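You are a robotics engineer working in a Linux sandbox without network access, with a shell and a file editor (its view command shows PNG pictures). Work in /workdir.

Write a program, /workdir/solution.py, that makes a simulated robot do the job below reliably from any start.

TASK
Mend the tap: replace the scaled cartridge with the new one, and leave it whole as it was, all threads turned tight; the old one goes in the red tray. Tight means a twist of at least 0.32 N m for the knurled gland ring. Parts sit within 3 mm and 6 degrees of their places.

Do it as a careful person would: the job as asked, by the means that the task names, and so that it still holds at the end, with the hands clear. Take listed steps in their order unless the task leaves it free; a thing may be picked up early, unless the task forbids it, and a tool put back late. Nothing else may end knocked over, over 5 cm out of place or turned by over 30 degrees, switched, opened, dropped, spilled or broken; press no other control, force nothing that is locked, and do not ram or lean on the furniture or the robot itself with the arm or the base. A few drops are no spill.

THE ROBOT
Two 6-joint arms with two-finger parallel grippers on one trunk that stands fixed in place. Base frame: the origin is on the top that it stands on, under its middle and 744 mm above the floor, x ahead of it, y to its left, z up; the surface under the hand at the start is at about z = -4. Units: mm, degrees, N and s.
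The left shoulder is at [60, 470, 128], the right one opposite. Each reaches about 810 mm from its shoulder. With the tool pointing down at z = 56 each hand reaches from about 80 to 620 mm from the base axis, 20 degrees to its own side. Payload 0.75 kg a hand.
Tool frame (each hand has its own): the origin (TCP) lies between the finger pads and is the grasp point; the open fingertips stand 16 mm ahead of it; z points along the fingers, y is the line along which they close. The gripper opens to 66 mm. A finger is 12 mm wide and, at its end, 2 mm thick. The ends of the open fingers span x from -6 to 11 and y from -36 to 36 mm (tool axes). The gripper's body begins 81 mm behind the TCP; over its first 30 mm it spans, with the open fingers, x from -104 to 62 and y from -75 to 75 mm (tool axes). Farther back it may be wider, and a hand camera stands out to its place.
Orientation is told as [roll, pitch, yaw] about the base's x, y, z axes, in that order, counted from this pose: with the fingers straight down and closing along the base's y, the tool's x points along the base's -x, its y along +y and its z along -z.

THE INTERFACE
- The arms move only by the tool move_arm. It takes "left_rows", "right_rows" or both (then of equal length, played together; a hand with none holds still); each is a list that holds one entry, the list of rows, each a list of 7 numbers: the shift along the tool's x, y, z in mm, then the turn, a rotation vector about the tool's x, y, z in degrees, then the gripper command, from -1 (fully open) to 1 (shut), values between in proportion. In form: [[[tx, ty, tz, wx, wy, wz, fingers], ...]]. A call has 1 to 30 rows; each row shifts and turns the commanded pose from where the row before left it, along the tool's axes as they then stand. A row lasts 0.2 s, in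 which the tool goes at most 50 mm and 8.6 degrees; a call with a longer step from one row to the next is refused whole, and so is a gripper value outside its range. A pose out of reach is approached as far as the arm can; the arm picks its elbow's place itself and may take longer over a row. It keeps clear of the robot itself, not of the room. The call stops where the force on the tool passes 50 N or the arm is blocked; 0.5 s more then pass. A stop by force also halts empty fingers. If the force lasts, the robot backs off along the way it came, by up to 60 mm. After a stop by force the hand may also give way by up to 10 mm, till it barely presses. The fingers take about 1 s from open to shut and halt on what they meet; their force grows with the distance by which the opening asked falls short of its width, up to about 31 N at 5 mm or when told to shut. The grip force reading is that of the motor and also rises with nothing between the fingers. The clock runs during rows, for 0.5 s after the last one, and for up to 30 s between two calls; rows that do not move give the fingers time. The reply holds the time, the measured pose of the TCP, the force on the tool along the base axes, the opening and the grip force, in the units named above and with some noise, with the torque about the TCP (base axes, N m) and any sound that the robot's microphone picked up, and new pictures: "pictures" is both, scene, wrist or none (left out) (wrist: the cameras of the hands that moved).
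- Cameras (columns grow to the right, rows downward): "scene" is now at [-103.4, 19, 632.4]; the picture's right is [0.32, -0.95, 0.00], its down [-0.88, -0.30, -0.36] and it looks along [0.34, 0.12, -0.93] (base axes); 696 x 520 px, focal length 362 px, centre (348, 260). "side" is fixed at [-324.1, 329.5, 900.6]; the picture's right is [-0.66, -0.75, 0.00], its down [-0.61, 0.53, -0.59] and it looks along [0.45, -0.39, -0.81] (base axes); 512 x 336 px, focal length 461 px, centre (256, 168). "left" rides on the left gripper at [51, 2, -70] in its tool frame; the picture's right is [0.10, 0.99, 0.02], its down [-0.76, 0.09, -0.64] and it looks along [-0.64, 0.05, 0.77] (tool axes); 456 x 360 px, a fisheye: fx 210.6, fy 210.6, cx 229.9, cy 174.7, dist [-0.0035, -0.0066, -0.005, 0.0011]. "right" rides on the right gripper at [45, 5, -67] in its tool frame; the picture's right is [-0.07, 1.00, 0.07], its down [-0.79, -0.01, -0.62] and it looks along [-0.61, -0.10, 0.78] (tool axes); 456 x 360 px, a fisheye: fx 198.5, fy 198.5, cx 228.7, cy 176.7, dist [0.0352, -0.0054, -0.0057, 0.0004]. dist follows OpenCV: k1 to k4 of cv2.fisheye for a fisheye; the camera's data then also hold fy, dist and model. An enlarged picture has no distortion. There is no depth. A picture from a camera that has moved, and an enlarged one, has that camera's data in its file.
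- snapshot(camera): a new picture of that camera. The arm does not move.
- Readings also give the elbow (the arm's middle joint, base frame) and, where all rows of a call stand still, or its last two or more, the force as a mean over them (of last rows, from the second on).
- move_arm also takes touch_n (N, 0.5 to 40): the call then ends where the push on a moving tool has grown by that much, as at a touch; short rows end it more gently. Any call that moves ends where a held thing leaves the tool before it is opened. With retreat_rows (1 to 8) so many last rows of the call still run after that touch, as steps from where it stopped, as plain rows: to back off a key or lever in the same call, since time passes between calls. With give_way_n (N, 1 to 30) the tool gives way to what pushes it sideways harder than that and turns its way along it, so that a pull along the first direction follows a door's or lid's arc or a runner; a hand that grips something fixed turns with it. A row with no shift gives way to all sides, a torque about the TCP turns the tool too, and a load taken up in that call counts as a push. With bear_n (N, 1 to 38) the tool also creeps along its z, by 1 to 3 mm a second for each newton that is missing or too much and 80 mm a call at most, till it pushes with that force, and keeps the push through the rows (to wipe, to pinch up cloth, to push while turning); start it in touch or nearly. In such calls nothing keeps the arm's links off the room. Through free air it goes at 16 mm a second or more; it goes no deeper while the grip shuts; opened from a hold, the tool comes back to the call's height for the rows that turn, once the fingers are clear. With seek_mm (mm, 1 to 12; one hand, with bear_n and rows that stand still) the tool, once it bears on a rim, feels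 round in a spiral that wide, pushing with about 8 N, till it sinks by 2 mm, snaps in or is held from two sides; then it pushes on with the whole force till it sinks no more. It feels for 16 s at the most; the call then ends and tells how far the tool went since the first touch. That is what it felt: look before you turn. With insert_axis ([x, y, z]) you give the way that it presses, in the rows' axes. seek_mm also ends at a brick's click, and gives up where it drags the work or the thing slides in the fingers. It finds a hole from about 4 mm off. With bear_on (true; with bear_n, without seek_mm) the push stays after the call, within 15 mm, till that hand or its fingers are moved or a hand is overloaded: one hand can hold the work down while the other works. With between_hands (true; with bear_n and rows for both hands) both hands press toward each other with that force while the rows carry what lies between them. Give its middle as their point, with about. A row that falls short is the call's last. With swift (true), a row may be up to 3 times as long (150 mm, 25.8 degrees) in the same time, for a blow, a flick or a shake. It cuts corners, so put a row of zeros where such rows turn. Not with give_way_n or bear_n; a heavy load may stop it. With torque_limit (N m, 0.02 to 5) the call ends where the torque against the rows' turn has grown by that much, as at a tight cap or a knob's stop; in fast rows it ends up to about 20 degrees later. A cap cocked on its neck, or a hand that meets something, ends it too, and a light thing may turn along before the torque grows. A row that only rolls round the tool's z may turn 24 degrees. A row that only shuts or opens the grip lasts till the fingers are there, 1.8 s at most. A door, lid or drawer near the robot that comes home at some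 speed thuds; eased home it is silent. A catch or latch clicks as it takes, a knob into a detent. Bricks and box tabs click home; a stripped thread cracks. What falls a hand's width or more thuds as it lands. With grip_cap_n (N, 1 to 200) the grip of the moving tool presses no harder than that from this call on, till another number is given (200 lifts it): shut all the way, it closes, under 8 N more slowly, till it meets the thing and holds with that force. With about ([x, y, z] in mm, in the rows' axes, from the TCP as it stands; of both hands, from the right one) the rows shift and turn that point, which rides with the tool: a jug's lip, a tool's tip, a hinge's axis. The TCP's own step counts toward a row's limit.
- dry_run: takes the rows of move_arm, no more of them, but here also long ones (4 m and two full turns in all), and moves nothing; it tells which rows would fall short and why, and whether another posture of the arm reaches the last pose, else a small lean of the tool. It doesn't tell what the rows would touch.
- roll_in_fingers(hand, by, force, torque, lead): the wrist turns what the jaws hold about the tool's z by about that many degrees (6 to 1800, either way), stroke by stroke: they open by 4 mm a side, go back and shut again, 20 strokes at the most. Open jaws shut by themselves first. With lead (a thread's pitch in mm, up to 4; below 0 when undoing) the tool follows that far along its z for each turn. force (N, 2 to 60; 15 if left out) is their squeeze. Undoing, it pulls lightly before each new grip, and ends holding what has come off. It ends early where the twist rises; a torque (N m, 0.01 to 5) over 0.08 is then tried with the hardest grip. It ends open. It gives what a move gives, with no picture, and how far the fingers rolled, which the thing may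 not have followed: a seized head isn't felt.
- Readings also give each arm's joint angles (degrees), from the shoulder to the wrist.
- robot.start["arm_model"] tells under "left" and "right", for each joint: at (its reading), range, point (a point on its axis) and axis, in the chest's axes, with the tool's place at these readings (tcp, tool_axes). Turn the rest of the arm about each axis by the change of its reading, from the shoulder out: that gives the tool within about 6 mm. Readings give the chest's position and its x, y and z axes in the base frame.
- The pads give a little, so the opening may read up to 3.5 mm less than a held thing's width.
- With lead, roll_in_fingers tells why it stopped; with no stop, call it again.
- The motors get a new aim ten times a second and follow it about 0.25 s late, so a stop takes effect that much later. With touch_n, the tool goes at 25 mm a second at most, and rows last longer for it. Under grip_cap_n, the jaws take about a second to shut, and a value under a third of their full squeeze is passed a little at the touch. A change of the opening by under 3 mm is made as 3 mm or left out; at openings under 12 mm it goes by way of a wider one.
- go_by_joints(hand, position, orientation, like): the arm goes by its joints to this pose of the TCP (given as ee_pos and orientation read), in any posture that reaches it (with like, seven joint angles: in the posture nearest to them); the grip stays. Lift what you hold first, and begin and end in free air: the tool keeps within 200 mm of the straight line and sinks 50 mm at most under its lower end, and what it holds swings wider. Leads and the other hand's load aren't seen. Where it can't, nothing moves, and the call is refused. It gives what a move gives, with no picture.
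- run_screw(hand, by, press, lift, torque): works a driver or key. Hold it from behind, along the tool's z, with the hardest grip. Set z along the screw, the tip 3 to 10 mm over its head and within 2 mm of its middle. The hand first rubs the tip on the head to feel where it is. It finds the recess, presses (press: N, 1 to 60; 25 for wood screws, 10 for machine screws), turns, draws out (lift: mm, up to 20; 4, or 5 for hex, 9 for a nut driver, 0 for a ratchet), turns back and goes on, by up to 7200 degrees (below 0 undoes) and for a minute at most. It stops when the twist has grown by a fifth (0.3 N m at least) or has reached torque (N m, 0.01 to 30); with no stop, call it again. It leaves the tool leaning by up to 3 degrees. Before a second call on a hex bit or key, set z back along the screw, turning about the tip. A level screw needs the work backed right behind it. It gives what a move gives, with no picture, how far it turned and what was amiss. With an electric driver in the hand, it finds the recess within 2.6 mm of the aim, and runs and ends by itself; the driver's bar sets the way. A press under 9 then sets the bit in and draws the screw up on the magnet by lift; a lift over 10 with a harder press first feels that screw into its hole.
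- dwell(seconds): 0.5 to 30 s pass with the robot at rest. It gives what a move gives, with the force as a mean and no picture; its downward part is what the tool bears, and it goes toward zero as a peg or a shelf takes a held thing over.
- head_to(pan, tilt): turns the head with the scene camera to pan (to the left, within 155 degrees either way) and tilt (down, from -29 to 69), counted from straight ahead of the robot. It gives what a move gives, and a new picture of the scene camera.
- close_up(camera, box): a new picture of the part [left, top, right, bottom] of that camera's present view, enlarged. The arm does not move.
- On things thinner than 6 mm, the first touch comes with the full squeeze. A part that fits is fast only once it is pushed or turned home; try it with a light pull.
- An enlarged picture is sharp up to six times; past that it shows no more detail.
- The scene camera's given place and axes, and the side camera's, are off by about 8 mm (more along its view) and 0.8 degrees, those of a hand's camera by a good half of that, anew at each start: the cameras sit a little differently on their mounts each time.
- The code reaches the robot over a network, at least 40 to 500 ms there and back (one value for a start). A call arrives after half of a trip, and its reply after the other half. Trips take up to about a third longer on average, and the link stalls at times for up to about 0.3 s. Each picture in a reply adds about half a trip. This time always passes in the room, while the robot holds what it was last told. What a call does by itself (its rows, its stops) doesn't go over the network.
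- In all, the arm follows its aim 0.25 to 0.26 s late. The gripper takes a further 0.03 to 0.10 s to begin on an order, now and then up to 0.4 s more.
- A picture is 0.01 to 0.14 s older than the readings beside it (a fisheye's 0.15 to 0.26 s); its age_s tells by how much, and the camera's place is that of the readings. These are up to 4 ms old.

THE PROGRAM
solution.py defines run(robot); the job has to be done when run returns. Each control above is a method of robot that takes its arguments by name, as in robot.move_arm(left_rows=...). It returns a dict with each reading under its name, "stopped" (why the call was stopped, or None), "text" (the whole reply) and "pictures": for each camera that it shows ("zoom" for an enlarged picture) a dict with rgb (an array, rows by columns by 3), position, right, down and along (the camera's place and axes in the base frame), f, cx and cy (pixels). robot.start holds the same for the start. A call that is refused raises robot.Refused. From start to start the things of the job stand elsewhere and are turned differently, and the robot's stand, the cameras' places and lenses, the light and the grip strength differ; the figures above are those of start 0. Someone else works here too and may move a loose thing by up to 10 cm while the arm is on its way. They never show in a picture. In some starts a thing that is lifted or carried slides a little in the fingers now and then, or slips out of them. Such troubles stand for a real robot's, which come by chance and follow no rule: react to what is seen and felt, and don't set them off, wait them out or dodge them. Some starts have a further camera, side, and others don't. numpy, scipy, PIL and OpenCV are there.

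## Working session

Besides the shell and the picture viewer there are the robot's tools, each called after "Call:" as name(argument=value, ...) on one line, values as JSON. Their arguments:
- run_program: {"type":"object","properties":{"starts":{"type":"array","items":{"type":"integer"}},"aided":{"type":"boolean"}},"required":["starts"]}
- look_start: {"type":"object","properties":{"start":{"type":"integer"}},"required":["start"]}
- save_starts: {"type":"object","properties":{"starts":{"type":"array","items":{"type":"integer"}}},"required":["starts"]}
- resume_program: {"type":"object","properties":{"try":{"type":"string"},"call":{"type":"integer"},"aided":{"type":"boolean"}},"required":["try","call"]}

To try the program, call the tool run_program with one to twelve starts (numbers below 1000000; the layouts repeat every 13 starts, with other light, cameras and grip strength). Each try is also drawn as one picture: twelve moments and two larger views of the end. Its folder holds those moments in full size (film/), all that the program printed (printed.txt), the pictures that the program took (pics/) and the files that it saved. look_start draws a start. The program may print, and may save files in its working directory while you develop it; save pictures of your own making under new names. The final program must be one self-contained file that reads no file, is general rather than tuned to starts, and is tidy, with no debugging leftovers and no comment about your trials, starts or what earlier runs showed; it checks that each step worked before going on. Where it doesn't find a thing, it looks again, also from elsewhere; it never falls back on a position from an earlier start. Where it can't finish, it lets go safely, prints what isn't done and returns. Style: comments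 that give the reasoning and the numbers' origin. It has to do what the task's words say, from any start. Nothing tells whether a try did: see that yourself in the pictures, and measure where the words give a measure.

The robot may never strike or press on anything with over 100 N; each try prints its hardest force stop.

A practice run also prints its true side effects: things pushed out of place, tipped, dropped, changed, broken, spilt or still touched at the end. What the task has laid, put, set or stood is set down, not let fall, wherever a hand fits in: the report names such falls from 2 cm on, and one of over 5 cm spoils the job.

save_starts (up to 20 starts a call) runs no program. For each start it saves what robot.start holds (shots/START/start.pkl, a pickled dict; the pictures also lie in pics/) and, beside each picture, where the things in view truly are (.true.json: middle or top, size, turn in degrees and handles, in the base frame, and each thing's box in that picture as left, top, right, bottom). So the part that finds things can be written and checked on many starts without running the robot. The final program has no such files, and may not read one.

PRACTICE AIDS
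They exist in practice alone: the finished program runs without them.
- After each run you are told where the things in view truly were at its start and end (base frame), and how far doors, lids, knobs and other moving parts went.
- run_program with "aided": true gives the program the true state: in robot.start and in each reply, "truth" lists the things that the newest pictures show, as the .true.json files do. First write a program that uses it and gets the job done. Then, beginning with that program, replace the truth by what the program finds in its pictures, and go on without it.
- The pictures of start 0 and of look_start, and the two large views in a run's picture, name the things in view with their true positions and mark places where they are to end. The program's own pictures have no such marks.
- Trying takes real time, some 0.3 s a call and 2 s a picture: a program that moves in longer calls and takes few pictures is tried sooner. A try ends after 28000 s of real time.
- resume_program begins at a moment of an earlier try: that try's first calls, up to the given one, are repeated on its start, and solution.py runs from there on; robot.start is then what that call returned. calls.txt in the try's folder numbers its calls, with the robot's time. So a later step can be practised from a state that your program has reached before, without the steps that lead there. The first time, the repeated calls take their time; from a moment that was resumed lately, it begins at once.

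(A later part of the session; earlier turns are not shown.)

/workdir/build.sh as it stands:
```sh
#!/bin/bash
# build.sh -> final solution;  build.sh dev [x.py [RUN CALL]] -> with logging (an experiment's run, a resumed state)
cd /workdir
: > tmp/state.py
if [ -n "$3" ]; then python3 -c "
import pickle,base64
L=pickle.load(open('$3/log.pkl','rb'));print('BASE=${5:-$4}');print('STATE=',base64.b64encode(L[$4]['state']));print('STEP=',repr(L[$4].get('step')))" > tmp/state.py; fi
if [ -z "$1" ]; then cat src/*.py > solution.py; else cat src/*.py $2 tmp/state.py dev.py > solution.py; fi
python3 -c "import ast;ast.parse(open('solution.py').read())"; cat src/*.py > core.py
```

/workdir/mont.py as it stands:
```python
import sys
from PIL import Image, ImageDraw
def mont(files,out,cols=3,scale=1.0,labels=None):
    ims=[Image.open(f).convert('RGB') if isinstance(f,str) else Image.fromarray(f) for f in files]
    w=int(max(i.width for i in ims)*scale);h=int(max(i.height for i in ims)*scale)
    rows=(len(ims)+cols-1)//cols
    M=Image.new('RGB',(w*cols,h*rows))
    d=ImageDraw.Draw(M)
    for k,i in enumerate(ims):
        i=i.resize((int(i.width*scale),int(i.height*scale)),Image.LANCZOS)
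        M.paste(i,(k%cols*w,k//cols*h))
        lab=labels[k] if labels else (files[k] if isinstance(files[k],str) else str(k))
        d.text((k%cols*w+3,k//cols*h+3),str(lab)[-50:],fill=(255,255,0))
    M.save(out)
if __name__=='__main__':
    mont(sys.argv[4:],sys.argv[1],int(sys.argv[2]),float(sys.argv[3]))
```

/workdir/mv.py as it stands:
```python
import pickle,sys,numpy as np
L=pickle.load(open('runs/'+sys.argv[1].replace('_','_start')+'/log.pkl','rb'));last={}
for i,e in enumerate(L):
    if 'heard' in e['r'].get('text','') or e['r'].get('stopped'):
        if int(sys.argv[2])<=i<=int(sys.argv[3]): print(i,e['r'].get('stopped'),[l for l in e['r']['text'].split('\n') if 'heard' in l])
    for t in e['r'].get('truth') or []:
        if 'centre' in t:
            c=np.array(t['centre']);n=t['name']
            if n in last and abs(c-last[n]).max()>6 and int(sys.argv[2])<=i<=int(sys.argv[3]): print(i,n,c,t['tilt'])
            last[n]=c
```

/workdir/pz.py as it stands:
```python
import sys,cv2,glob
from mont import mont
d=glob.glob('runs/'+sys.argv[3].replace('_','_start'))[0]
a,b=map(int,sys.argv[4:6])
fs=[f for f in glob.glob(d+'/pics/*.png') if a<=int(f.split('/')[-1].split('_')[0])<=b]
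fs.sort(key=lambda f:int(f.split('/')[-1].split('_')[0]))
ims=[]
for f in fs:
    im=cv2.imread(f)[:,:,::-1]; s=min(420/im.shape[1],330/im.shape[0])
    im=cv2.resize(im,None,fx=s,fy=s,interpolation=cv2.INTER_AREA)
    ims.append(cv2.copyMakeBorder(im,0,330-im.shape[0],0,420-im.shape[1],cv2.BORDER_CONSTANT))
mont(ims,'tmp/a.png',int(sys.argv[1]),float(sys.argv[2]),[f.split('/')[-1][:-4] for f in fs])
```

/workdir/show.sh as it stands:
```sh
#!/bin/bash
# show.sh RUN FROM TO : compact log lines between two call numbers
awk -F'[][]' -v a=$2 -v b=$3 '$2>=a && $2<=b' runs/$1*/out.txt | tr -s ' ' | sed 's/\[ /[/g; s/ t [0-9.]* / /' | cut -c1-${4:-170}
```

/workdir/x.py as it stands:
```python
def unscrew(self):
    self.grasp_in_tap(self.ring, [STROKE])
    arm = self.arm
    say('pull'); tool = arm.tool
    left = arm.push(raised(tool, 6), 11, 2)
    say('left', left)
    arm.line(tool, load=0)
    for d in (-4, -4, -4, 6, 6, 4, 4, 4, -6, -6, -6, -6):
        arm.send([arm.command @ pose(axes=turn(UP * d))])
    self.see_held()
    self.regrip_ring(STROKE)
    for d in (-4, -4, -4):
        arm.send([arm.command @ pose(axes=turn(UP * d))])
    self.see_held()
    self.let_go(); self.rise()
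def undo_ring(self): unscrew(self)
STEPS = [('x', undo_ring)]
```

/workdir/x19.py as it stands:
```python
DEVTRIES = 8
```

Call:
run_program(starts=[117642,110424,245538,519232,377490,151560,845459,963074,214433,917748,651652,950713])

```text
start 117642: the program ran to its end; ended at 701 s after 470 calls; force stops 0; side effects: none; picture: runs/094_start117642/film.png
truly, at the start (base frame, mm): new cartridge middle [36.0, -243.0, 24.0], turned -102.0 degrees; knurled gland ring middle [121.0, -21.0, 90.0], turned -5.0 degrees; blue tap knob middle [121.0, -21.0, 122.0], turned -99.0 degrees; red tray top [176.0, 265.0, -4.0], turned -109.0 degrees; leaflet middle [328.0, -225.0, 120.0], turned -85.0 degrees; red tray middle [176.0, 265.0, 7.0], turned -109.0 degrees
truly, at the end (base frame, mm): new cartridge middle [121.0, -21.0, 93.0], turned -115.0 degrees; knurled gland ring middle [121.0, -21.0, 90.0], turned -162.0 degrees; blue tap knob middle [121.0, -21.0, 122.0], turned -98.0 degrees; scaled cartridge middle [173.0, 263.0, 28.0], turned 51.0 degrees; red tray top [177.0, 264.0, -4.0], turned -109.0 degrees; leaflet middle [328.0, -225.0, 120.0], turned -85.0 degrees; red tray middle [177.0, 264.0, 7.0], turned -109.0 degrees
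The tap is mended.

start 110424: the program ran to its end; ended at 708 s after 474 calls; force stops 0; side effects: none; picture: runs/094_start110424/film.png
truly, at the start (base frame, mm): new cartridge middle [158.0, -313.0, 22.0], turned -94.0 degrees; knurled gland ring middle [137.0, -90.0, 88.0], turned 109.0 degrees; blue tap knob middle [137.0, -90.0, 119.0], turned -81.0 degrees; red tray top [48.0, 228.0, -6.0], turned -111.0 degrees; leaflet middle [358.0, -244.0, 125.0], turned -69.0 degrees
truly, at the end (base frame, mm): new cartridge middle [137.0, -90.0, 90.0], turned -73.0 degrees; knurled gland ring middle [137.0, -90.0, 87.0], turned 74.0 degrees; blue tap knob middle [137.0, -90.0, 119.0], turned -82.0 degrees; scaled cartridge middle [45.0, 225.0, 26.0], turned 106.0 degrees; red tray top [48.0, 228.0, -6.0], turned -111.0 degrees; leaflet middle [358.0, -244.0, 125.0], turned -69.0 degrees; red tray middle [48.0, 228.0, 5.0], turned -111.0 degrees
The tap is mended.

start 245538: the program ran to its end; ended at 895 s after 596 calls; force stops 0; side effects: none; picture: runs/094_start245538/film.png
truly, at the start (base frame, mm): new cartridge middle [145.0, -345.0, 28.0], turned -105.0 degrees; knurled gland ring middle [130.0, -104.0, 96.0], turned -88.0 degrees; blue tap knob middle [130.0, -104.0, 129.0], turned -88.0 degrees; red tray top [188.0, 110.0, -1.0], turned -100.0 degrees; leaflet middle [363.0, -194.0, 123.0], turned -70.0 degrees
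truly, at the end (base frame, mm): new cartridge middle [131.0, -105.0, 99.0], turned -86.0 degrees; knurled gland ring middle [130.0, -104.0, 96.0], turned -34.0 degrees; blue tap knob middle [130.0, -104.0, 129.0], turned -81.0 degrees; scaled cartridge middle [185.0, 109.0, 32.0], turned -65.0 degrees; red tray top [188.0, 110.0, -1.0], turned -100.0 degrees; leaflet middle [363.0, -194.0, 123.0], turned -70.0 degrees; red tray middle [188.0, 110.0, 10.0], turned -100.0 degrees
Trouble: stopped in row 11 (right hand): the held thing left the tool; the commanded pose is now the measured one
The tap is mended.

start 519232: the program ran to its end; ended at 670 s after 471 calls; force stops 0; side effects: none; picture: runs/094_start519232/film.png
truly, at the start (base frame, mm): new cartridge middle [127.0, -345.0, 32.0], turned -115.0 degrees; knurled gland ring middle [128.0, -122.0, 100.0], turned -2.0 degrees; blue tap knob middle [128.0, -122.0, 132.0], turned -93.0 degrees; red tray top [128.0, 156.0, 3.0], turned -61.0 degrees; leaflet middle [401.0, -256.0, 136.0], turned -109.0 degrees
truly, at the end (base frame, mm): new cartridge middle [128.0, -121.0, 102.0], turned -94.0 degrees; knurled gland ring middle [128.0, -122.0, 99.0], turned -97.0 degrees; blue tap knob middle [128.0, -122.0, 132.0], turned -92.0 degrees; scaled cartridge middle [125.0, 155.0, 36.0], turned 92.0 degrees; red tray top [128.0, 156.0, 3.0], turned -61.0 degrees; leaflet middle [401.0, -256.0, 136.0], turned -109.0 degrees; red tray middle [128.0, 156.0, 14.0], turned -61.0 degrees
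The tap is mended.

start 377490: the program ran to its end; ended at 899 s after 586 calls; force stops 0; side effects: none; picture: runs/094_start377490/film.png
truly, at the start (base frame, mm): new cartridge middle [63.0, -52.0, 26.0], turned -111.0 degrees; knurled gland ring middle [93.0, 119.0, 92.0], turned -154.0 degrees; blue tap knob middle [93.0, 119.0, 122.0], turned -105.0 degrees; red tray top [248.0, 371.0, -1.0], turned -137.0 degrees; red tray middle [248.0, 371.0, 11.0], turned -137.0 degrees
truly, at the end (base frame, mm): new cartridge middle [93.0, 119.0, 93.0], turned 161.0 degrees; knurled gland ring middle [93.0, 119.0, 90.0], turned 166.0 degrees; blue tap knob middle [93.0, 119.0, 122.0], turned -103.0 degrees; scaled cartridge middle [247.0, 369.0, 30.0], turned 80.0 degrees; red tray top [248.0, 371.0, -1.0], turned -137.0 degrees; red tray middle [248.0, 371.0, 11.0], turned -137.0 degrees; leaflet middle [283.0, -86.0, 122.0], turned -87.0 degrees
Trouble: stopped in row 3 (left hand): the held thing left the tool; the commanded pose is now the measured one
The tap is mended.

start 151560: the program ran to its end; ended at 753 s after 529 calls; force stops 0; side effects: none; picture: runs/094_start151560/film.png
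truly, at the start (base frame, mm): new cartridge middle [140.0, -357.0, 21.0], turned -61.0 degrees; knurled gland ring middle [116.0, -125.0, 87.0], turned -90.0 degrees; blue tap knob middle [116.0, -125.0, 118.0], turned -90.0 degrees; scaled cartridge middle [116.0, -125.0, 89.0], turned -90.0 degrees; red tray top [92.0, 191.0, -5.0], turned -84.0 degrees; leaflet middle [369.0, -219.0, 133.0], turned -107.0 degrees
truly, at the end (base frame, mm): new cartridge middle [116.0, -125.0, 89.0], turned -38.0 degrees; knurled gland ring middle [116.0, -125.0, 87.0], turned 101.0 degrees; blue tap knob middle [116.0, -125.0, 118.0], turned -90.0 degrees; scaled cartridge middle [89.0, 192.0, 26.0], turned 92.0 degrees; red tray top [92.0, 191.0, -5.0], turned -84.0 degrees; leaflet middle [369.0, -219.0, 133.0], turned -107.0 degrees; red tray middle [92.0, 191.0, 6.0], turned -84.0 degrees
The tap is mended.

start 845459: the program ran to its end; ended at 783 s after 482 calls; force stops 0; side effects: none; picture: runs/094_start845459/film.png
truly, at the start (base frame, mm): new cartridge middle [5.0, -339.0, 23.0], turned -99.0 degrees; knurled gland ring middle [114.0, -108.0, 90.0], turned -91.0 degrees; blue tap knob middle [114.0, -108.0, 122.0], turned -91.0 degrees; red tray top [110.0, 204.0, -5.0], turned -86.0 degrees; leaflet middle [342.0, -169.0, 121.0], turned -84.0 degrees
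truly, at the end (base frame, mm): new cartridge middle [114.0, -108.0, 93.0], turned -131.0 degrees; knurled gland ring middle [114.0, -108.0, 90.0], turned -69.0 degrees; blue tap knob middle [114.0, -108.0, 122.0], turned -100.0 degrees; scaled cartridge middle [107.0, 200.0, 27.0], turned 96.0 degrees; red tray top [110.0, 204.0, -5.0], turned -86.0 degrees; leaflet middle [342.0, -169.0, 121.0], turned -84.0 degrees; red tray middle [110.0, 204.0, 6.0], turned -86.0 degrees
The tap is mended.

start 963074: the program ran to its end; ended at 692 s after 486 calls; force stops 0; side effects: none; picture: runs/094_start963074/film.png
truly, at the start (base frame, mm): new cartridge middle [141.0, -292.0, 24.0], turned -99.0 degrees; knurled gland ring middle [119.0, -126.0, 89.0], turned 15.0 degrees; blue tap knob middle [119.0, -126.0, 119.0], turned -90.0 degrees; red tray top [80.0, 201.0, -3.0], turned -50.0 degrees; leaflet middle [379.0, -126.0, 123.0], turned -105.0 degrees
truly, at the end (base frame, mm): new cartridge middle [119.0, -126.0, 91.0], turned -83.0 degrees; knurled gland ring middle [119.0, -126.0, 88.0], turned -1.0 degrees; blue tap knob middle [119.0, -126.0, 119.0], turned -80.0 degrees; scaled cartridge middle [75.0, 203.0, 28.0], turned 94.0 degrees; red tray top [80.0, 201.0, -3.0], turned -50.0 degrees; leaflet middle [379.0, -126.0, 123.0], turned -105.0 degrees; red tray middle [80.0, 201.0, 9.0], turned -50.0 degrees
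The tap is mended.

start 214433: the program ran to its end; ended at 820 s after 510 calls; force stops 0; side effects: none; picture: runs/094_start214433/film.png
truly, at the start (base frame, mm): new cartridge middle [177.0, -262.0, 30.0], turned -100.0 degrees; knurled gland ring middle [139.0, -121.0, 100.0], turned -27.0 degrees; blue tap knob middle [139.0, -121.0, 131.0], turned -88.0 degrees; red tray top [58.0, 172.0, 2.0], turned -86.0 degrees; leaflet middle [359.0, -267.0, 131.0], turned -89.0 degrees
truly, at the end (base frame, mm): new cartridge middle [139.0, -122.0, 101.0], turned -95.0 degrees; knurled gland ring middle [139.0, -121.0, 98.0], turned 17.0 degrees; blue tap knob middle [139.0, -121.0, 131.0], turned -86.0 degrees; scaled cartridge middle [52.0, 168.0, 34.0], turned 98.0 degrees; red tray top [58.0, 172.0, 2.0], turned -86.0 degrees; leaflet middle [359.0, -267.0, 131.0], turned -89.0 degrees
The tap is mended.

start 917748: the program ran to its end; ended at 939 s after 547 calls; force stops 0; side effects: none; picture: runs/094_start917748/film.png
truly, at the start (base frame, mm): new cartridge middle [110.0, -191.0, 28.0], turned -107.0 degrees; knurled gland ring middle [111.0, -55.0, 96.0], turned -99.0 degrees; blue tap knob middle [111.0, -55.0, 129.0], turned -99.0 degrees; red tray top [151.0, 264.0, 0.0], turned -98.0 degrees; leaflet middle [316.0, -243.0, 121.0], turned -82.0 degrees; red tray middle [151.0, 264.0, 11.0], turned -98.0 degrees
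truly, at the end (base frame, mm): new cartridge middle [111.0, -56.0, 99.0], turned -74.0 degrees; knurled gland ring middle [111.0, -55.0, 96.0], turned -82.0 degrees; blue tap knob middle [111.0, -55.0, 129.0], turned -106.0 degrees; scaled cartridge middle [150.0, 263.0, 32.0], turned 87.0 degrees; red tray top [151.0, 264.0, 0.0], turned -98.0 degrees; leaflet middle [316.0, -243.0, 121.0], turned -82.0 degrees; red tray middle [151.0, 264.0, 11.0], turned -98.0 degrees
The tap is mended.

start 651652: the program ran to its end; ended at 1316 s after 1048 calls; force stops 0; side effects: none; picture: runs/094_start651652/film.png
truly, at the start (base frame, mm): new cartridge middle [67.0, -342.0, 23.0], turned -125.0 degrees; knurled gland ring middle [107.0, -121.0, 89.0], turned -99.0 degrees; blue tap knob middle [107.0, -121.0, 121.0], turned -99.0 degrees; scaled cartridge middle [107.0, -121.0, 92.0], turned -99.0 degrees; red tray top [142.0, 188.0, -4.0], turned -80.0 degrees; leaflet middle [336.0, -167.0, 132.0], turned -92.0 degrees
truly, at the end (base frame, mm): new cartridge middle [107.0, -120.0, 92.0], turned -129.0 degrees; knurled gland ring middle [107.0, -121.0, 89.0], turned 19.0 degrees; blue tap knob middle [107.0, -121.0, 121.0], turned -109.0 degrees; scaled cartridge middle [140.0, 186.0, 27.0], turned 79.0 degrees; red tray top [142.0, 188.0, -4.0], turned -80.0 degrees; leaflet middle [336.0, -167.0, 132.0], turned -92.0 degrees; red tray middle [142.0, 188.0, 7.0], turned -80.0 degrees
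Trouble: stopped in row 4 (right hand): the held thing left the tool; the commanded pose is now the measured one
Trouble: the fingers missed the old cartridge
Trouble: the fingers missed the old cartridge
Trouble: stopped in row 3 (right hand): the held thing left the tool; the commanded pose is now the measured one
The tap is mended.

start 950713: the program ran to its end; ended at 850 s after 508 calls; force stops 0; side effects: none; picture: runs/094_start950713/film.png
truly, at the start (base frame, mm): new cartridge middle [98.0, -253.0, 26.0], turned -66.0 degrees; knurled gland ring middle [139.0, -104.0, 92.0], turned -123.0 degrees; blue tap knob middle [139.0, -104.0, 122.0], turned -86.0 degrees; scaled cartridge middle [139.0, -104.0, 93.0], turned -86.0 degrees; red tray top [125.0, 226.0, -1.0], turned -115.0 degrees; leaflet middle [437.0, -69.0, 131.0], turned -69.0 degrees
truly, at the end (base frame, mm): new cartridge middle [140.0, -104.0, 93.0], turned -91.0 degrees; knurled gland ring middle [139.0, -104.0, 91.0], turned 87.0 degrees; blue tap knob middle [139.0, -104.0, 122.0], turned -85.0 degrees; scaled cartridge middle [123.0, 222.0, 30.0], turned 113.0 degrees; red tray top [125.0, 226.0, -1.0], turned -115.0 degrees; red tray middle [125.0, 226.0, 11.0], turned -115.0 degrees; leaflet middle [437.0, -69.0, 131.0], turned -69.0 degrees
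The tap is mended.
```

View /workdir/runs/094_start651652/film.png

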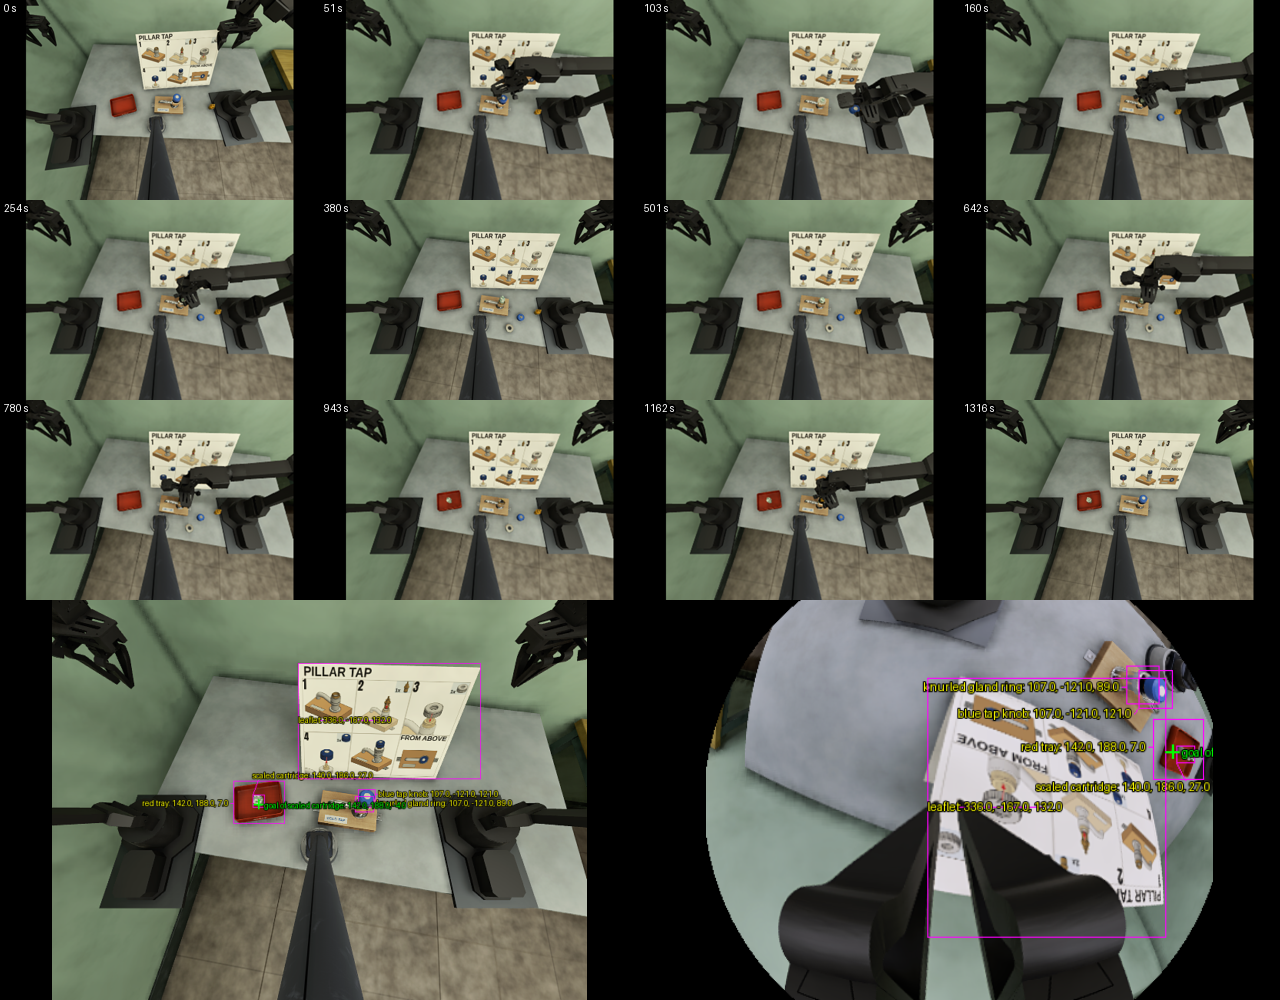

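Call:
run_program(starts=[687518,953499,834776,410247,547680,436444,616797,199877,790339,918251,378643,505012])

```text
start 687518: the program ran to its end; ended at 775 s after 516 calls; force stops 0; side effects: none; picture: runs/095_start687518/film.png
truly, at the start (base frame, mm): new cartridge middle [110.0, -191.0, 28.0], turned -107.0 degrees; knurled gland ring middle [111.0, -55.0, 96.0], turned -99.0 degrees; blue tap knob middle [111.0, -55.0, 129.0], turned -99.0 degrees; red tray top [151.0, 264.0, 0.0], turned -98.0 degrees; leaflet middle [316.0, -243.0, 121.0], turned -82.0 degrees; red tray middle [151.0, 264.0, 11.0], turned -98.0 degrees
truly, at the end (base frame, mm): new cartridge middle [111.0, -55.0, 99.0], turned -75.0 degrees; knurled gland ring middle [111.0, -55.0, 96.0], turned -69.0 degrees; blue tap knob middle [111.0, -55.0, 129.0], turned -99.0 degrees; scaled cartridge middle [146.0, 260.0, 32.0], turned -12.0 degrees; red tray top [151.0, 264.0, 0.0], turned -98.0 degrees; leaflet middle [316.0, -243.0, 121.0], turned -82.0 degrees; red tray middle [151.0, 264.0, 11.0], turned -98.0 degrees
The tap is mended.

start 953499: the program ran to its end; ended at 835 s after 770 calls; force stops 0; side effects: none; picture: runs/095_start953499/film.png
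truly, at the start (base frame, mm): new cartridge middle [67.0, -342.0, 23.0], turned -125.0 degrees; knurled gland ring middle [107.0, -121.0, 89.0], turned -99.0 degrees; blue tap knob middle [107.0, -121.0, 121.0], turned -99.0 degrees; red tray top [142.0, 188.0, -4.0], turned -80.0 degrees; leaflet middle [336.0, -167.0, 132.0], turned -92.0 degrees
truly, at the end (base frame, mm): new cartridge middle [107.0, -121.0, 92.0], turned -129.0 degrees; knurled gland ring middle [107.0, -121.0, 89.0], turned 24.0 degrees; blue tap knob middle [107.0, -121.0, 121.0], turned -99.0 degrees; scaled cartridge middle [139.0, 187.0, 27.0], turned 93.0 degrees; red tray top [142.0, 188.0, -4.0], turned -80.0 degrees; leaflet middle [336.0, -167.0, 132.0], turned -92.0 degrees; red tray middle [142.0, 188.0, 7.0], turned -80.0 degrees
The tap is mended.

start 834776: the program ran to its end; ended at 882 s after 494 calls; force stops 0; side effects: none; picture: runs/095_start834776/film.png
truly, at the start (base frame, mm): new cartridge middle [145.0, -345.0, 28.0], turned -105.0 degrees; knurled gland ring middle [130.0, -104.0, 96.0], turned -88.0 degrees; blue tap knob middle [130.0, -104.0, 129.0], turned -88.0 degrees; scaled cartridge middle [130.0, -104.0, 99.0], turned -88.0 degrees; red tray top [188.0, 110.0, -1.0], turned -100.0 degrees; leaflet middle [363.0, -194.0, 123.0], turned -70.0 degrees
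truly, at the end (base frame, mm): new cartridge middle [130.0, -105.0, 99.0], turned -81.0 degrees; knurled gland ring middle [130.0, -104.0, 96.0], turned -42.0 degrees; blue tap knob middle [130.0, -104.0, 129.0], turned -86.0 degrees; scaled cartridge middle [183.0, 111.0, 32.0], turned 86.0 degrees; red tray top [188.0, 110.0, -1.0], turned -100.0 degrees; leaflet middle [363.0, -194.0, 123.0], turned -70.0 degrees; red tray middle [188.0, 110.0, 10.0], turned -100.0 degrees
The tap is mended.

start 410247: the program ran to its end; ended at 878 s after 573 calls; force stops 0; side effects: none; picture: runs/095_start410247/film.png
truly, at the start (base frame, mm): new cartridge middle [140.0, -357.0, 21.0], turned -61.0 degrees; knurled gland ring middle [116.0, -125.0, 87.0], turned -90.0 degrees; blue tap knob middle [116.0, -125.0, 118.0], turned -90.0 degrees; scaled cartridge middle [116.0, -125.0, 89.0], turned -90.0 degrees; red tray top [92.0, 191.0, -5.0], turned -84.0 degrees; leaflet middle [369.0, -219.0, 133.0], turned -107.0 degrees
truly, at the end (base frame, mm): new cartridge middle [116.0, -125.0, 89.0], turned -37.0 degrees; knurled gland ring middle [116.0, -125.0, 87.0], turned -141.0 degrees; blue tap knob middle [116.0, -125.0, 118.0], turned -90.0 degrees; scaled cartridge middle [89.0, 189.0, 26.0], turned 87.0 degrees; red tray top [92.0, 191.0, -5.0], turned -84.0 degrees; leaflet middle [369.0, -219.0, 133.0], turned -107.0 degrees; red tray middle [92.0, 191.0, 6.0], turned -84.0 degrees
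Trouble: stopped in row 30 (right hand): the held thing left the tool; the commanded pose is now the measured one
The tap is mended.

start 547680: the program ran to its end; ended at 841 s after 529 calls; force stops 0; side effects: none; picture: runs/095_start547680/film.png
truly, at the start (base frame, mm): new cartridge middle [49.0, -226.0, 31.0], turned -108.0 degrees; knurled gland ring middle [119.0, -40.0, 99.0], turned -63.0 degrees; blue tap knob middle [119.0, -40.0, 130.0], turned -97.0 degrees; scaled cartridge middle [119.0, -40.0, 101.0], turned -97.0 degrees; red tray top [81.0, 187.0, 4.0], turned -81.0 degrees; leaflet middle [324.0, -73.0, 126.0], turned -104.0 degrees
truly, at the end (base frame, mm): new cartridge middle [118.0, -40.0, 100.0], turned -118.0 degrees; knurled gland ring middle [119.0, -40.0, 98.0], turned -135.0 degrees; blue tap knob middle [119.0, -40.0, 130.0], turned -98.0 degrees; scaled cartridge middle [75.0, 185.0, 35.0], turned 57.0 degrees; red tray top [81.0, 187.0, 4.0], turned -81.0 degrees; leaflet middle [324.0, -73.0, 126.0], turned -104.0 degrees; red tray middle [81.0, 187.0, 15.0], turned -81.0 degrees
Trouble: the fingers missed the old cartridge
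Trouble: the fingers missed the old cartridge
The tap is mended.

start 436444: the program ran to its end; ended at 1646 s after 1727 calls; force stops 0; side effects: none; picture: runs/095_start436444/film.png
truly, at the start (base frame, mm): new cartridge middle [141.0, -292.0, 24.0], turned -99.0 degrees; knurled gland ring middle [119.0, -126.0, 89.0], turned 15.0 degrees; blue tap knob middle [119.0, -126.0, 119.0], turned -90.0 degrees; scaled cartridge middle [119.0, -126.0, 91.0], turned -90.0 degrees; red tray top [80.0, 201.0, -3.0], turned -50.0 degrees; leaflet middle [379.0, -125.0, 123.0], turned -105.0 degrees
truly, at the end (base frame, mm): new cartridge middle [118.0, -126.0, 91.0], turned -88.0 degrees; knurled gland ring middle [119.0, -126.0, 88.0], turned -4.0 degrees; blue tap knob middle [7.0, -322.0, 5.0], turned -64.0 degrees; scaled cartridge middle [76.0, 200.0, 28.0], turned 80.0 degrees; red tray top [80.0, 201.0, -3.0], turned -50.0 degrees; leaflet middle [379.0, -125.0, 123.0], turned -105.0 degrees; red tray middle [80.0, 201.0, 9.0], turned -50.0 degrees
Trouble: the knob is not where it was
Trouble: the right arm fell short
Trouble: the right arm fell short
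Trouble: the right arm fell short
Trouble: the right arm fell short
Trouble: the right arm fell short
Trouble: the right arm fell short
Trouble: the right arm fell short
Not done: press the knob on; leave the old cartridge in the red tray

start 616797: the program ran to its end; ended at 782 s after 490 calls; force stops 0; side effects: none; picture: runs/095_start616797/film.png
truly, at the start (base frame, mm): new cartridge middle [127.0, -345.0, 32.0], turned -115.0 degrees; knurled gland ring middle [128.0, -122.0, 100.0], turned -2.0 degrees; blue tap knob middle [128.0, -122.0, 132.0], turned -93.0 degrees; red tray top [128.0, 156.0, 3.0], turned -61.0 degrees; leaflet middle [401.0, -256.0, 136.0], turned -109.0 degrees
truly, at the end (base frame, mm): new cartridge middle [128.0, -122.0, 102.0], turned -98.0 degrees; knurled gland ring middle [128.0, -122.0, 100.0], turned -91.0 degrees; blue tap knob middle [128.0, -122.0, 132.0], turned -93.0 degrees; scaled cartridge middle [124.0, 155.0, 36.0], turned 93.0 degrees; red tray top [128.0, 156.0, 3.0], turned -61.0 degrees; leaflet middle [401.0, -256.0, 136.0], turned -109.0 degrees; red tray middle [128.0, 156.0, 14.0], turned -61.0 degrees
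The tap is mended.

start 199877: the program ran to its end; ended at 776 s after 524 calls; force stops 0; side effects: none; picture: runs/095_start199877/film.png
truly, at the start (base frame, mm): new cartridge middle [158.0, -313.0, 22.0], turned -94.0 degrees; knurled gland ring middle [137.0, -90.0, 88.0], turned 109.0 degrees; blue tap knob middle [137.0, -90.0, 119.0], turned -81.0 degrees; red tray top [48.0, 228.0, -6.0], turned -111.0 degrees; leaflet middle [358.0, -244.0, 125.0], turned -69.0 degrees
truly, at the end (base frame, mm): new cartridge middle [137.0, -90.0, 90.0], turned -75.0 degrees; knurled gland ring middle [137.0, -90.0, 87.0], turned 78.0 degrees; blue tap knob middle [137.0, -90.0, 119.0], turned -82.0 degrees; scaled cartridge middle [45.0, 226.0, 26.0], turned -92.0 degrees; red tray top [48.0, 228.0, -6.0], turned -111.0 degrees; leaflet middle [358.0, -244.0, 125.0], turned -69.0 degrees; red tray middle [48.0, 228.0, 5.0], turned -111.0 degrees
The tap is mended.

start 790339: the program ran to its end; ended at 860 s after 537 calls; force stops 0; side effects: none; picture: runs/095_start790339/film.png
truly, at the start (base frame, mm): new cartridge middle [5.0, -339.0, 23.0], turned -99.0 degrees; knurled gland ring middle [114.0, -108.0, 90.0], turned -91.0 degrees; blue tap knob middle [114.0, -108.0, 122.0], turned -91.0 degrees; scaled cartridge middle [114.0, -108.0, 93.0], turned -91.0 degrees; red tray top [110.0, 204.0, -5.0], turned -86.0 degrees; leaflet middle [342.0, -169.0, 121.0], turned -84.0 degrees
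truly, at the end (base frame, mm): new cartridge middle [114.0, -108.0, 93.0], turned -130.0 degrees; knurled gland ring middle [114.0, -108.0, 90.0], turned -137.0 degrees; blue tap knob middle [114.0, -108.0, 122.0], turned -86.0 degrees; scaled cartridge middle [108.0, 203.0, 27.0], turned 92.0 degrees; red tray top [110.0, 204.0, -5.0], turned -86.0 degrees; leaflet middle [342.0, -169.0, 121.0], turned -84.0 degrees; red tray middle [110.0, 204.0, 6.0], turned -86.0 degrees
Trouble: stopped in row 7 (right hand): the held thing left the tool; the commanded pose is now the measured one
The tap is mended.

start 918251: the program ran to its end; ended at 885 s after 496 calls; force stops 0; side effects: none; picture: runs/095_start918251/film.png
truly, at the start (base frame, mm): new cartridge middle [63.0, -52.0, 26.0], turned -111.0 degrees; knurled gland ring middle [93.0, 119.0, 92.0], turned -154.0 degrees; blue tap knob middle [93.0, 119.0, 122.0], turned -105.0 degrees; red tray top [248.0, 371.0, -1.0], turned -137.0 degrees; red tray middle [248.0, 371.0, 11.0], turned -137.0 degrees
truly, at the end (base frame, mm): new cartridge middle [71.0, -234.0, 10.0], turned 179.0 degrees; knurled gland ring middle [-54.0, 120.0, 3.0], turned -5.0 degrees; blue tap knob middle [-14.0, 189.0, 7.0], turned -124.0 degrees; scaled cartridge middle [242.0, 372.0, 30.0], turned 71.0 degrees; red tray top [248.0, 371.0, -1.0], turned -137.0 degrees; red tray middle [248.0, 371.0, 11.0], turned -137.0 degrees; leaflet middle [283.0, -86.0, 122.0], turned -87.0 degrees
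Trouble: the fingers missed the new cartridge
Trouble: the fingers missed the new cartridge
Trouble: the right arm fell short
Trouble: the fingers missed the new cartridge
Trouble: the fingers missed the new cartridge
Trouble: the fingers missed the new cartridge
Trouble: the fingers missed the new cartridge
Trouble: the fingers missed the new cartridge
Not done: fit the new cartridge; screw the gland ring tight; press the knob on; leave the old cartridge in the red tray

start 378643: the program ran to its end; ended at 823 s after 552 calls; force stops 0; side effects: none; picture: runs/095_start378643/film.png
truly, at the start (base frame, mm): new cartridge middle [36.0, -243.0, 24.0], turned -102.0 degrees; knurled gland ring middle [121.0, -21.0, 90.0], turned -5.0 degrees; blue tap knob middle [121.0, -21.0, 122.0], turned -99.0 degrees; red tray top [176.0, 265.0, -4.0], turned -109.0 degrees; leaflet middle [328.0, -225.0, 120.0], turned -85.0 degrees; red tray middle [176.0, 265.0, 7.0], turned -109.0 degrees
truly, at the end (base frame, mm): new cartridge middle [122.0, -21.0, 93.0], turned 70.0 degrees; knurled gland ring middle [121.0, -21.0, 90.0], turned -151.0 degrees; blue tap knob middle [121.0, -21.0, 122.0], turned -111.0 degrees; scaled cartridge middle [175.0, 263.0, 28.0], turned -30.0 degrees; red tray top [176.0, 265.0, -4.0], turned -109.0 degrees; leaflet middle [328.0, -225.0, 120.0], turned -85.0 degrees; red tray middle [176.0, 265.0, 7.0], turned -109.0 degrees
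Trouble: stopped in row 6 (right hand): the held thing left the tool; the commanded pose is now the measured one
The tap is mended.

start 505012: the program ran to its end; ended at 782 s after 778 calls; force stops 1, the hardest at 50 N; side effects: none; picture: runs/095_start505012/film.png
truly, at the start (base frame, mm): new cartridge middle [67.0, -342.0, 23.0], turned -125.0 degrees; knurled gland ring middle [107.0, -121.0, 89.0], turned -99.0 degrees; blue tap knob middle [107.0, -121.0, 121.0], turned -99.0 degrees; scaled cartridge middle [107.0, -121.0, 92.0], turned -99.0 degrees; red tray top [142.0, 188.0, -4.0], turned -80.0 degrees; leaflet middle [336.0, -167.0, 132.0], turned -92.0 degrees
truly, at the end (base frame, mm): new cartridge middle [107.0, -121.0, 92.0], turned -129.0 degrees; knurled gland ring middle [107.0, -121.0, 89.0], turned 14.0 degrees; blue tap knob middle [107.0, -121.0, 121.0], turned -98.0 degrees; scaled cartridge middle [139.0, 189.0, 27.0], turned 101.0 degrees; red tray top [142.0, 188.0, -4.0], turned -80.0 degrees; leaflet middle [336.0, -167.0, 132.0], turned -92.0 degrees; red tray middle [142.0, 188.0, 7.0], turned -80.0 degrees
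The tap is mended.
```

```bash
cd /workdir && ./build.sh dev x19.py
```

```text
(no output)
```

Call:
run_program(starts=[436444,918251,547680,651652], aided=true)

```text
start 436444: the program ran to its end; ended at 883 s after 488 calls; force stops 0; side effects: none; picture: runs/096_start436444/film.png
truly, at the start (base frame, mm): new cartridge middle [141.0, -292.0, 24.0], turned -99.0 degrees; knurled gland ring middle [119.0, -126.0, 89.0], turned 15.0 degrees; blue tap knob middle [119.0, -126.0, 119.0], turned -90.0 degrees; scaled cartridge middle [119.0, -126.0, 91.0], turned -90.0 degrees; red tray top [80.0, 201.0, -3.0], turned -50.0 degrees; leaflet middle [379.0, -125.0, 123.0], turned -105.0 degrees
truly, at the end (base frame, mm): new cartridge middle [118.0, -126.0, 91.0], turned -86.0 degrees; knurled gland ring middle [119.0, -126.0, 88.0], turned -3.0 degrees; blue tap knob middle [119.0, -126.0, 119.0], turned -90.0 degrees; scaled cartridge middle [76.0, 201.0, 28.0], turned 90.0 degrees; red tray top [80.0, 201.0, -3.0], turned -50.0 degrees; leaflet middle [379.0, -125.0, 123.0], turned -105.0 degrees; red tray middle [80.0, 201.0, 9.0], turned -50.0 degrees
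The tap is mended.

start 918251: the program ran to its end; ended at 842 s after 474 calls; force stops 0; side effects: none; picture: runs/096_start918251/film.png
truly, at the start (base frame, mm): new cartridge middle [63.0, -52.0, 26.0], turned -111.0 degrees; knurled gland ring middle [93.0, 119.0, 92.0], turned -154.0 degrees; blue tap knob middle [93.0, 119.0, 122.0], turned -105.0 degrees; red tray top [248.0, 371.0, -1.0], turned -137.0 degrees; red tray middle [248.0, 371.0, 11.0], turned -137.0 degrees
truly, at the end (base frame, mm): new cartridge middle [93.0, 118.0, 93.0], turned 142.0 degrees; knurled gland ring middle [93.0, 119.0, 90.0], turned -46.0 degrees; blue tap knob middle [93.0, 118.0, 122.0], turned -104.0 degrees; scaled cartridge middle [245.0, 370.0, 30.0], turned 70.0 degrees; red tray top [248.0, 370.0, -1.0], turned -137.0 degrees; red tray middle [248.0, 370.0, 11.0], turned -137.0 degrees; leaflet middle [283.0, -86.0, 122.0], turned -87.0 degrees
The tap is mended.

start 547680: the program ran to its end; ended at 826 s after 519 calls; force stops 0; side effects: none; picture: runs/096_start547680/film.png
truly, at the start (base frame, mm): new cartridge middle [49.0, -226.0, 31.0], turned -108.0 degrees; knurled gland ring middle [119.0, -40.0, 99.0], turned -63.0 degrees; blue tap knob middle [119.0, -40.0, 130.0], turned -97.0 degrees; scaled cartridge middle [119.0, -40.0, 101.0], turned -97.0 degrees; red tray top [81.0, 187.0, 4.0], turned -81.0 degrees; leaflet middle [324.0, -73.0, 126.0], turned -104.0 degrees
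truly, at the end (base frame, mm): new cartridge middle [118.0, -40.0, 100.0], turned -118.0 degrees; knurled gland ring middle [119.0, -40.0, 98.0], turned -142.0 degrees; blue tap knob middle [119.0, -40.0, 130.0], turned -98.0 degrees; scaled cartridge middle [76.0, 184.0, 35.0], turned 35.0 degrees; red tray top [80.0, 187.0, 4.0], turned -81.0 degrees; leaflet middle [324.0, -73.0, 126.0], turned -104.0 degrees; red tray middle [80.0, 187.0, 15.0], turned -81.0 degrees
237 bin_old Trouble: the fingers missed the old cartridge
259 bin_old Trouble: the fingers missed the old cartridge
The tap is mended.

start 651652: the program ran to its end; ended at 1048 s after 858 calls; force stops 0; side effects: none; picture: runs/096_start651652/film.png
truly, at the start (base frame, mm): new cartridge middle [67.0, -342.0, 23.0], turned -125.0 degrees; knurled gland ring middle [107.0, -121.0, 89.0], turned -99.0 degrees; blue tap knob middle [107.0, -121.0, 121.0], turned -99.0 degrees; scaled cartridge middle [107.0, -121.0, 92.0], turned -99.0 degrees; red tray top [142.0, 188.0, -4.0], turned -80.0 degrees; leaflet middle [336.0, -167.0, 132.0], turned -92.0 degrees
truly, at the end (base frame, mm): new cartridge middle [107.0, -121.0, 92.0], turned -128.0 degrees; knurled gland ring middle [107.0, -121.0, 89.0], turned 73.0 degrees; blue tap knob middle [107.0, -121.0, 121.0], turned -99.0 degrees; scaled cartridge middle [139.0, 186.0, 27.0], turned 91.0 degrees; red tray top [143.0, 187.0, -4.0], turned -80.0 degrees; leaflet middle [362.0, -178.0, 132.0], turned -98.0 degrees; red tray middle [143.0, 187.0, 7.0], turned -80.0 degrees
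655 screw_ring Trouble: the fingers missed the gland ring
682 screw_ring Trouble: the gland ring is not where it was
The tap is mended.
```

```bash
cd /workdir && awk '{print $4}' runs/095_start436444/calls.txt | cat -n | sed -n '430,$p' | awk '{ if ($2==p) c++; else { if (p) printf "%s:%s×%d ", s, p, c; p=$2; c=1; s=$1 } } END {print s":"p"×"c}' | cut -c1-1800; ls runs/095_start436444/pics/*.png | xargs -n1 basename | sort -n | tail -45 | tr '\n' ' '; echo; ls runs/095_start918251/pics/*.png | xargs -n1 basename | sort -n | tail -70 | tr '\n' ' '; echo; python3 mv.py 096_651652 0 900 | grep -i "leaflet" | head; ./show.sh 096_start547680 222 262 170
```

```text
430:close_up×1 431:move_arm×2 433:dry_run×1 434:move_arm×2 436:go_by_joints×1 437:close_up×2 439:dry_run×1 440:move_arm×1 441:dry_run×1 442:move_arm×2 444:close_up×1 445:move_arm×1 446:close_up×1 447:move_arm×1 448:dry_run×1 449:move_arm×1 450:go_by_joints×1 451:close_up×2 453:dry_run×35 488:move_arm×1 489:dry_run×35 524:move_arm×3 527:close_up×1 528:move_arm×1 529:close_up×1 530:move_arm×1 531:go_by_joints×1 532:move_arm×1 533:dry_run×1 534:move_arm×1 535:go_by_joints×1 536:close_up×5 541:dry_run×89 630:move_arm×1 631:dry_run×90 721:move_arm×3 724:close_up×1 725:move_arm×1 726:close_up×1 727:move_arm×1 728:go_by_joints×1 729:move_arm×1 730:dry_run×1 731:move_arm×1 732:go_by_joints×1 733:close_up×5 738:dry_run×92 830:move_arm×1 831:dry_run×92 923:move_arm×2 925:close_up×1 926:move_arm×1 927:close_up×1 928:move_arm×3 931:go_by_joints×1 932:move_arm×1 933:dry_run×1 934:move_arm×1 935:go_by_joints×1 936:close_up×5 941:dry_run×89 1030:move_arm×1 1031:dry_run×89 1120:move_arm×2 1122:close_up×1 1123:move_arm×1 1124:close_up×1 1125:move_arm×11 1136:go_by_joints×1 1137:move_arm×1 1138:dry_run×1 1139:move_arm×1 1140:go_by_joints×1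 1141:close_up×5 1146:dry_run×89 1235:move_arm×1 1236:dry_run×89 1325:move_arm×2 1327:close_up×1 1328:move_arm×1 1329:go_by_joints×1 1330:move_arm×1 1331:dry_run×1 1332:move_arm×1 1333:go_by_joints×1 1334:close_up×5 1339:dry_run×90 1429:move_arm×1 1430:dry_run×92 1522:move_arm×2 1524:close_up×1 1525:move_arm×1 1526:go_by_joints×1 1527:move_arm×1 1528:dry_run×1 1529:move_arm×1 1530:go_by_joints×1 1531:close_up×5 1536:dry_run×90 1626:move_arm×1 1627:dry_run×91 1718:move_arm×3 1721:close_up×1 1722:move_arm×1 1723:go_by_joints×1 1724:move_arm×1 1725:dry_run×1 1726:move_arm×1 1727:go_by_joints×1
493_zoom.png 496_zoom.png 501_zoom.png 502_zoom.png 578_zoom.png 580_zoom.png 587_zoom.png 588_zoom.png 589_zoom.png 590_zoom.png 591_zoom.png 777_zoom.png 780_zoom.png 787_zoom.png 788_zoom.png 789_zoom.png 790_zoom.png 791_zoom.png 981_zoom.png 983_zoom.png 992_zoom.png 993_zoom.png 994_zoom.png 995_zoom.png 996_zoom.png 1180_zoom.png 1182_zoom.png 1199_zoom.png 1200_zoom.png 1201_zoom.png 1202_zoom.png 1203_zoom.png 1387_zoom.png 1394_zoom.png 1395_zoom.png 1396_zoom.png 1397_zoom.png 1398_zoom.png 1585_zoom.png 1593_zoom.png 1594_zoom.png 1595_zoom.png 1596_zoom.png 1597_zoom.png 1784_zoom.png 
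258_zoom.png 262_zoom.png 264_zoom.png 281_scene.png 283_zoom.png 284_zoom.png 290_zoom.png 292_zoom.png 296_zoom.png 304_zoom.png 305_zoom.png 306_zoom.png 311_zoom.png 317_zoom.png 319_zoom.png 323_zoom.png 327_zoom.png 332_zoom.png 334_zoom.png 350_zoom.png 351_zoom.png 360_zoom.png 362_zoom.png 369_zoom.png 378_zoom.png 379_zoom.png 380_zoom.png 388_zoom.png 398_zoom.png 400_zoom.png 408_zoom.png 409_zoom.png 410_zoom.png 411_zoom.png 415_zoom.png 420_zoom.png 422_zoom.png 429_zoom.png 438_zoom.png 439_zoom.png 440_zoom.png 441_zoom.png 444_zoom.png 449_zoom.png 451_zoom.png 457_zoom.png 466_zoom.png 467_zoom.png 468_zoom.png 469_zoom.png 472_zoom.png 477_zoom.png 479_zoom.png 483_zoom.png 492_zoom.png 493_zoom.png 494_zoom.png 495_zoom.png 498_zoom.png 503_zoom.png 505_zoom.png 513_zoom.png 521_zoom.png 522_zoom.png 523_zoom.png 524_zoom.png 527_zoom.png 532_zoom.png 534_zoom.png 541_zoom.png 
679 leaflet [ 338. -176.  132.] 0
681 leaflet [ 362. -178.  132.] 0
[222] r [158.5 17.3 183.3] [0.3 2. 148.4] F [-2.7 -13.1 -7.8] Tz 0.04 w 33.0 0.0
[224] r [268.9 -392.1 332.1] [-0. -0.2 20. ] F [5. 3. 5.5] Tz -0.06 w 33.0 0.1
[225] r [269.2 -393.2 332. ] [-0. -0.2 20. ] F [2.1 2.8 3.2] Tz -0.04 w 33.0 0.1
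[226] l [269.8 394.3 330.6] [0.2 -0. -19.5] F [0.1 -1.1 -2.3] Tz 0.06 w 40.9 0.1
[228] l [158.8 16.7 184.3] [-0.1 -9.8 -157.7] F [-4.9 17.4 -4.7] Tz -0.05 w 40.9 0.1
[229] l [158.9 14.8 126.6] [0.5 -10. -157.8] F [1.5 -3.4 6.9] Tz -0.1 w 40.9 0.0
[230] SEE loose scaled hand share 0.82 sharp 0.94 moved [0.66 -1.03 1.9 ] [0.14 -0.45] centre [158.1 17.9 60.8] tilt 0.5 ([165.0, 15.0, 58.0], 0)
[231] l [157.9 17.7 111.1] [0.4 -10. -158.1] F [1.1 -2.8 5.7] Tz -0.06 w 40.9 0.0
[232] SEE loose scaled hand share 0.75 sharp 0.89 moved [0.14 -0.02 1.93] [0.21 -0.35] centre [158.2 18. 60.8] tilt 0.4 ([165.0, 15.0, 58.0], 0)
[233] l [158.7 16.6 83.7] [0. -9.9 -157.7] F [1.1 -3.1 6. ] Tz -0.07 w 40.9 0.1
[234] l [158.9 16.7 81.6] [0.1 -9.9 -157.6] F [1.1 -2.9 6.4] Tz -0.09 w 40.9 0.0
[235] l [158. 18.3 77.7] [-0.1 -9.9 -157.6] F [2.3 -6.9 4.5] Tz -0.07 w 40.9 0.0
[236] SEE loose scaled hand share 0.75 sharp 0.89 moved [0.14 0.33 2.38] [0.17 -0.48] centre [158.4 17.9 61.2] tilt 0.5 ([165.0, 15.0, 58.0], 0)
[237] l [157.7 18.8 76.8] [-0.1 -10. -157.6] F [2.5 -9.3 6.8] Tz -0.11 w 29.2 32.9
[237] TROUBLE the fingers missed the old cartridge ['bin_old', 'fetch', 'pick_up', 'close_on']
[237] TRUTH scaled:[164, 15, 58] y-34 t0 blue:[-4, -149, 12] y-59 t0 knurled:[125, -177, 8] y-176 t0 new:[49, -226, 31] y-108 t0
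[238] l [157.7 18.7 76.8] [-0. -10.1 -157.6] F [0.2 -0.2 3. ] Tz -0.05 w 29.2 32.6
[239] l [157.5 18.8 76.9] [-0. -10.1 -157.6] F [0.5 0.1 2.3] Tz 0.0 w 43.3 0.1
[240] l [158.3 17.2 175.3] [-1.5 -9.8 -157. ] F [0. -0.2 -7.6] Tz 0.03 w 43.3 0.1
[240] ===== bin_old
[242] l [271.3 392.3 330.4] [0.1 0.2 -20.1] F [-0.3 -0.9 -4.2] Tz 0.01 w 43.3 0.1
[243] l [271.3 392.3 330.4] [0.1 0.2 -20.1] F [2.3 -1.8 0. ] Tz -0.04 w 43.3 0.1
[245] l [271.3 392.3 330.4] [0.1 0.2 -20.1] F [0.7 -1.2 -0.4] Tz -0.06 w 43.3 0.0
[247] SEE loose scaled scene share 0.71 sharp 0.87 moved [-6.72 -1.27 0.38] [0.03 -0.19] centre [158.7 16.6 59.2] tilt 0.2 ([164.0, 15.0, 58.0], 0)
[249] l [271.8 392.1 330.3] [0.1 -0. -20.1] F [4.8 -2.9 4.8] Tz 0.0 w 40.1 0.2
[251] l [156.8 16.2 186.5] [0.1 -10.3 -158. ] F [-5. 17.4 -3.5] Tz -0.06 w 40.1 0.1
[252] l [157.5 16.6 124.5] [-0.1 -10.1 -157.8] F [-0.3 -1.4 5.3] Tz -0.04 w 40.1 0.0
[253] SEE loose scaled hand share 0.82 sharp 0.94 moved [0.64 -2.31 1.87] [0.15 -0.39] centre [157.3 18.7 60.7] tilt 0.4 ([164.0, 15.0, 58.0], 0)
[254] l [157.4 18.5 111.9] [-0. -10. -157.9] F [0.8 -3.2 5.3] Tz -0.08 w 40.1 0.1
[255] SEE loose scaled hand share 0.76 sharp 0.89 moved [0.2 0.31 2.02] [0.21 -0.37] centre [157.4 18.5 60.9] tilt 0.4 ([164.0, 15.0, 58.0], 0)
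[256] l [157.7 18.1 84.8] [0.1 -10.1 -157.9] F [1.8 -2.2 6.9] Tz -0.09 w 40.1 0.1
[257] l [157.4 19.1 78.8] [0.2 -10. -157.9] F [1.2 -2. 6.1] Tz -0.12 w 40.1 0.0
[258] SEE loose scaled hand share 0.75 sharp 0.89 moved [0.3 0.23 2.23] [0.28 -0.52] centre [157.5 18.5 61.1] tilt 0.6 ([164.0, 15.0, 58.0], 0)
[259] l [157.5 19.1 77.9] [0.2 -10. -157.9] F [1. -3.8 5.5] Tz -0.1 w 29.2 33.5
[259] TROUBLE the fingers missed the old cartridge ['bin_old', 'fetch', 'pick_up', 'close_on']
[259] TRUTH scaled:[164, 16, 58] y-35 t0 blue:[-4, -149, 12] y-59 t0 knurled:[125, -177, 8] y-176 t0 new:[49, -226, 31] y-108 t0
[260] l [157.5 19.1 77.9] [0.2 -10. -157.9] F [-4.7 9.6 -1.9] Tz 0.05 w 29.2 32.6
[261] l [158.1 19.2 77.6] [0.3 -9.9 -157.9] F [-1.6 6. -0.6] Tz 0.03 w 43.0 0.0
[262] l [158.2 18.7 175.7] [-0.7 -9.8 -157.5] F [0.1 0.5 -8.3] Tz 0.09 w 43.0 0.0
[262] ===== bin_old
```

```bash
cd /workdir && python3 pz.py 6 0.55 095_918251 281 430 && cp tmp/a.png tmp/b.png && python3 pz.py 5 0.6 095_436444 484 790
```

```text
(no output)
```

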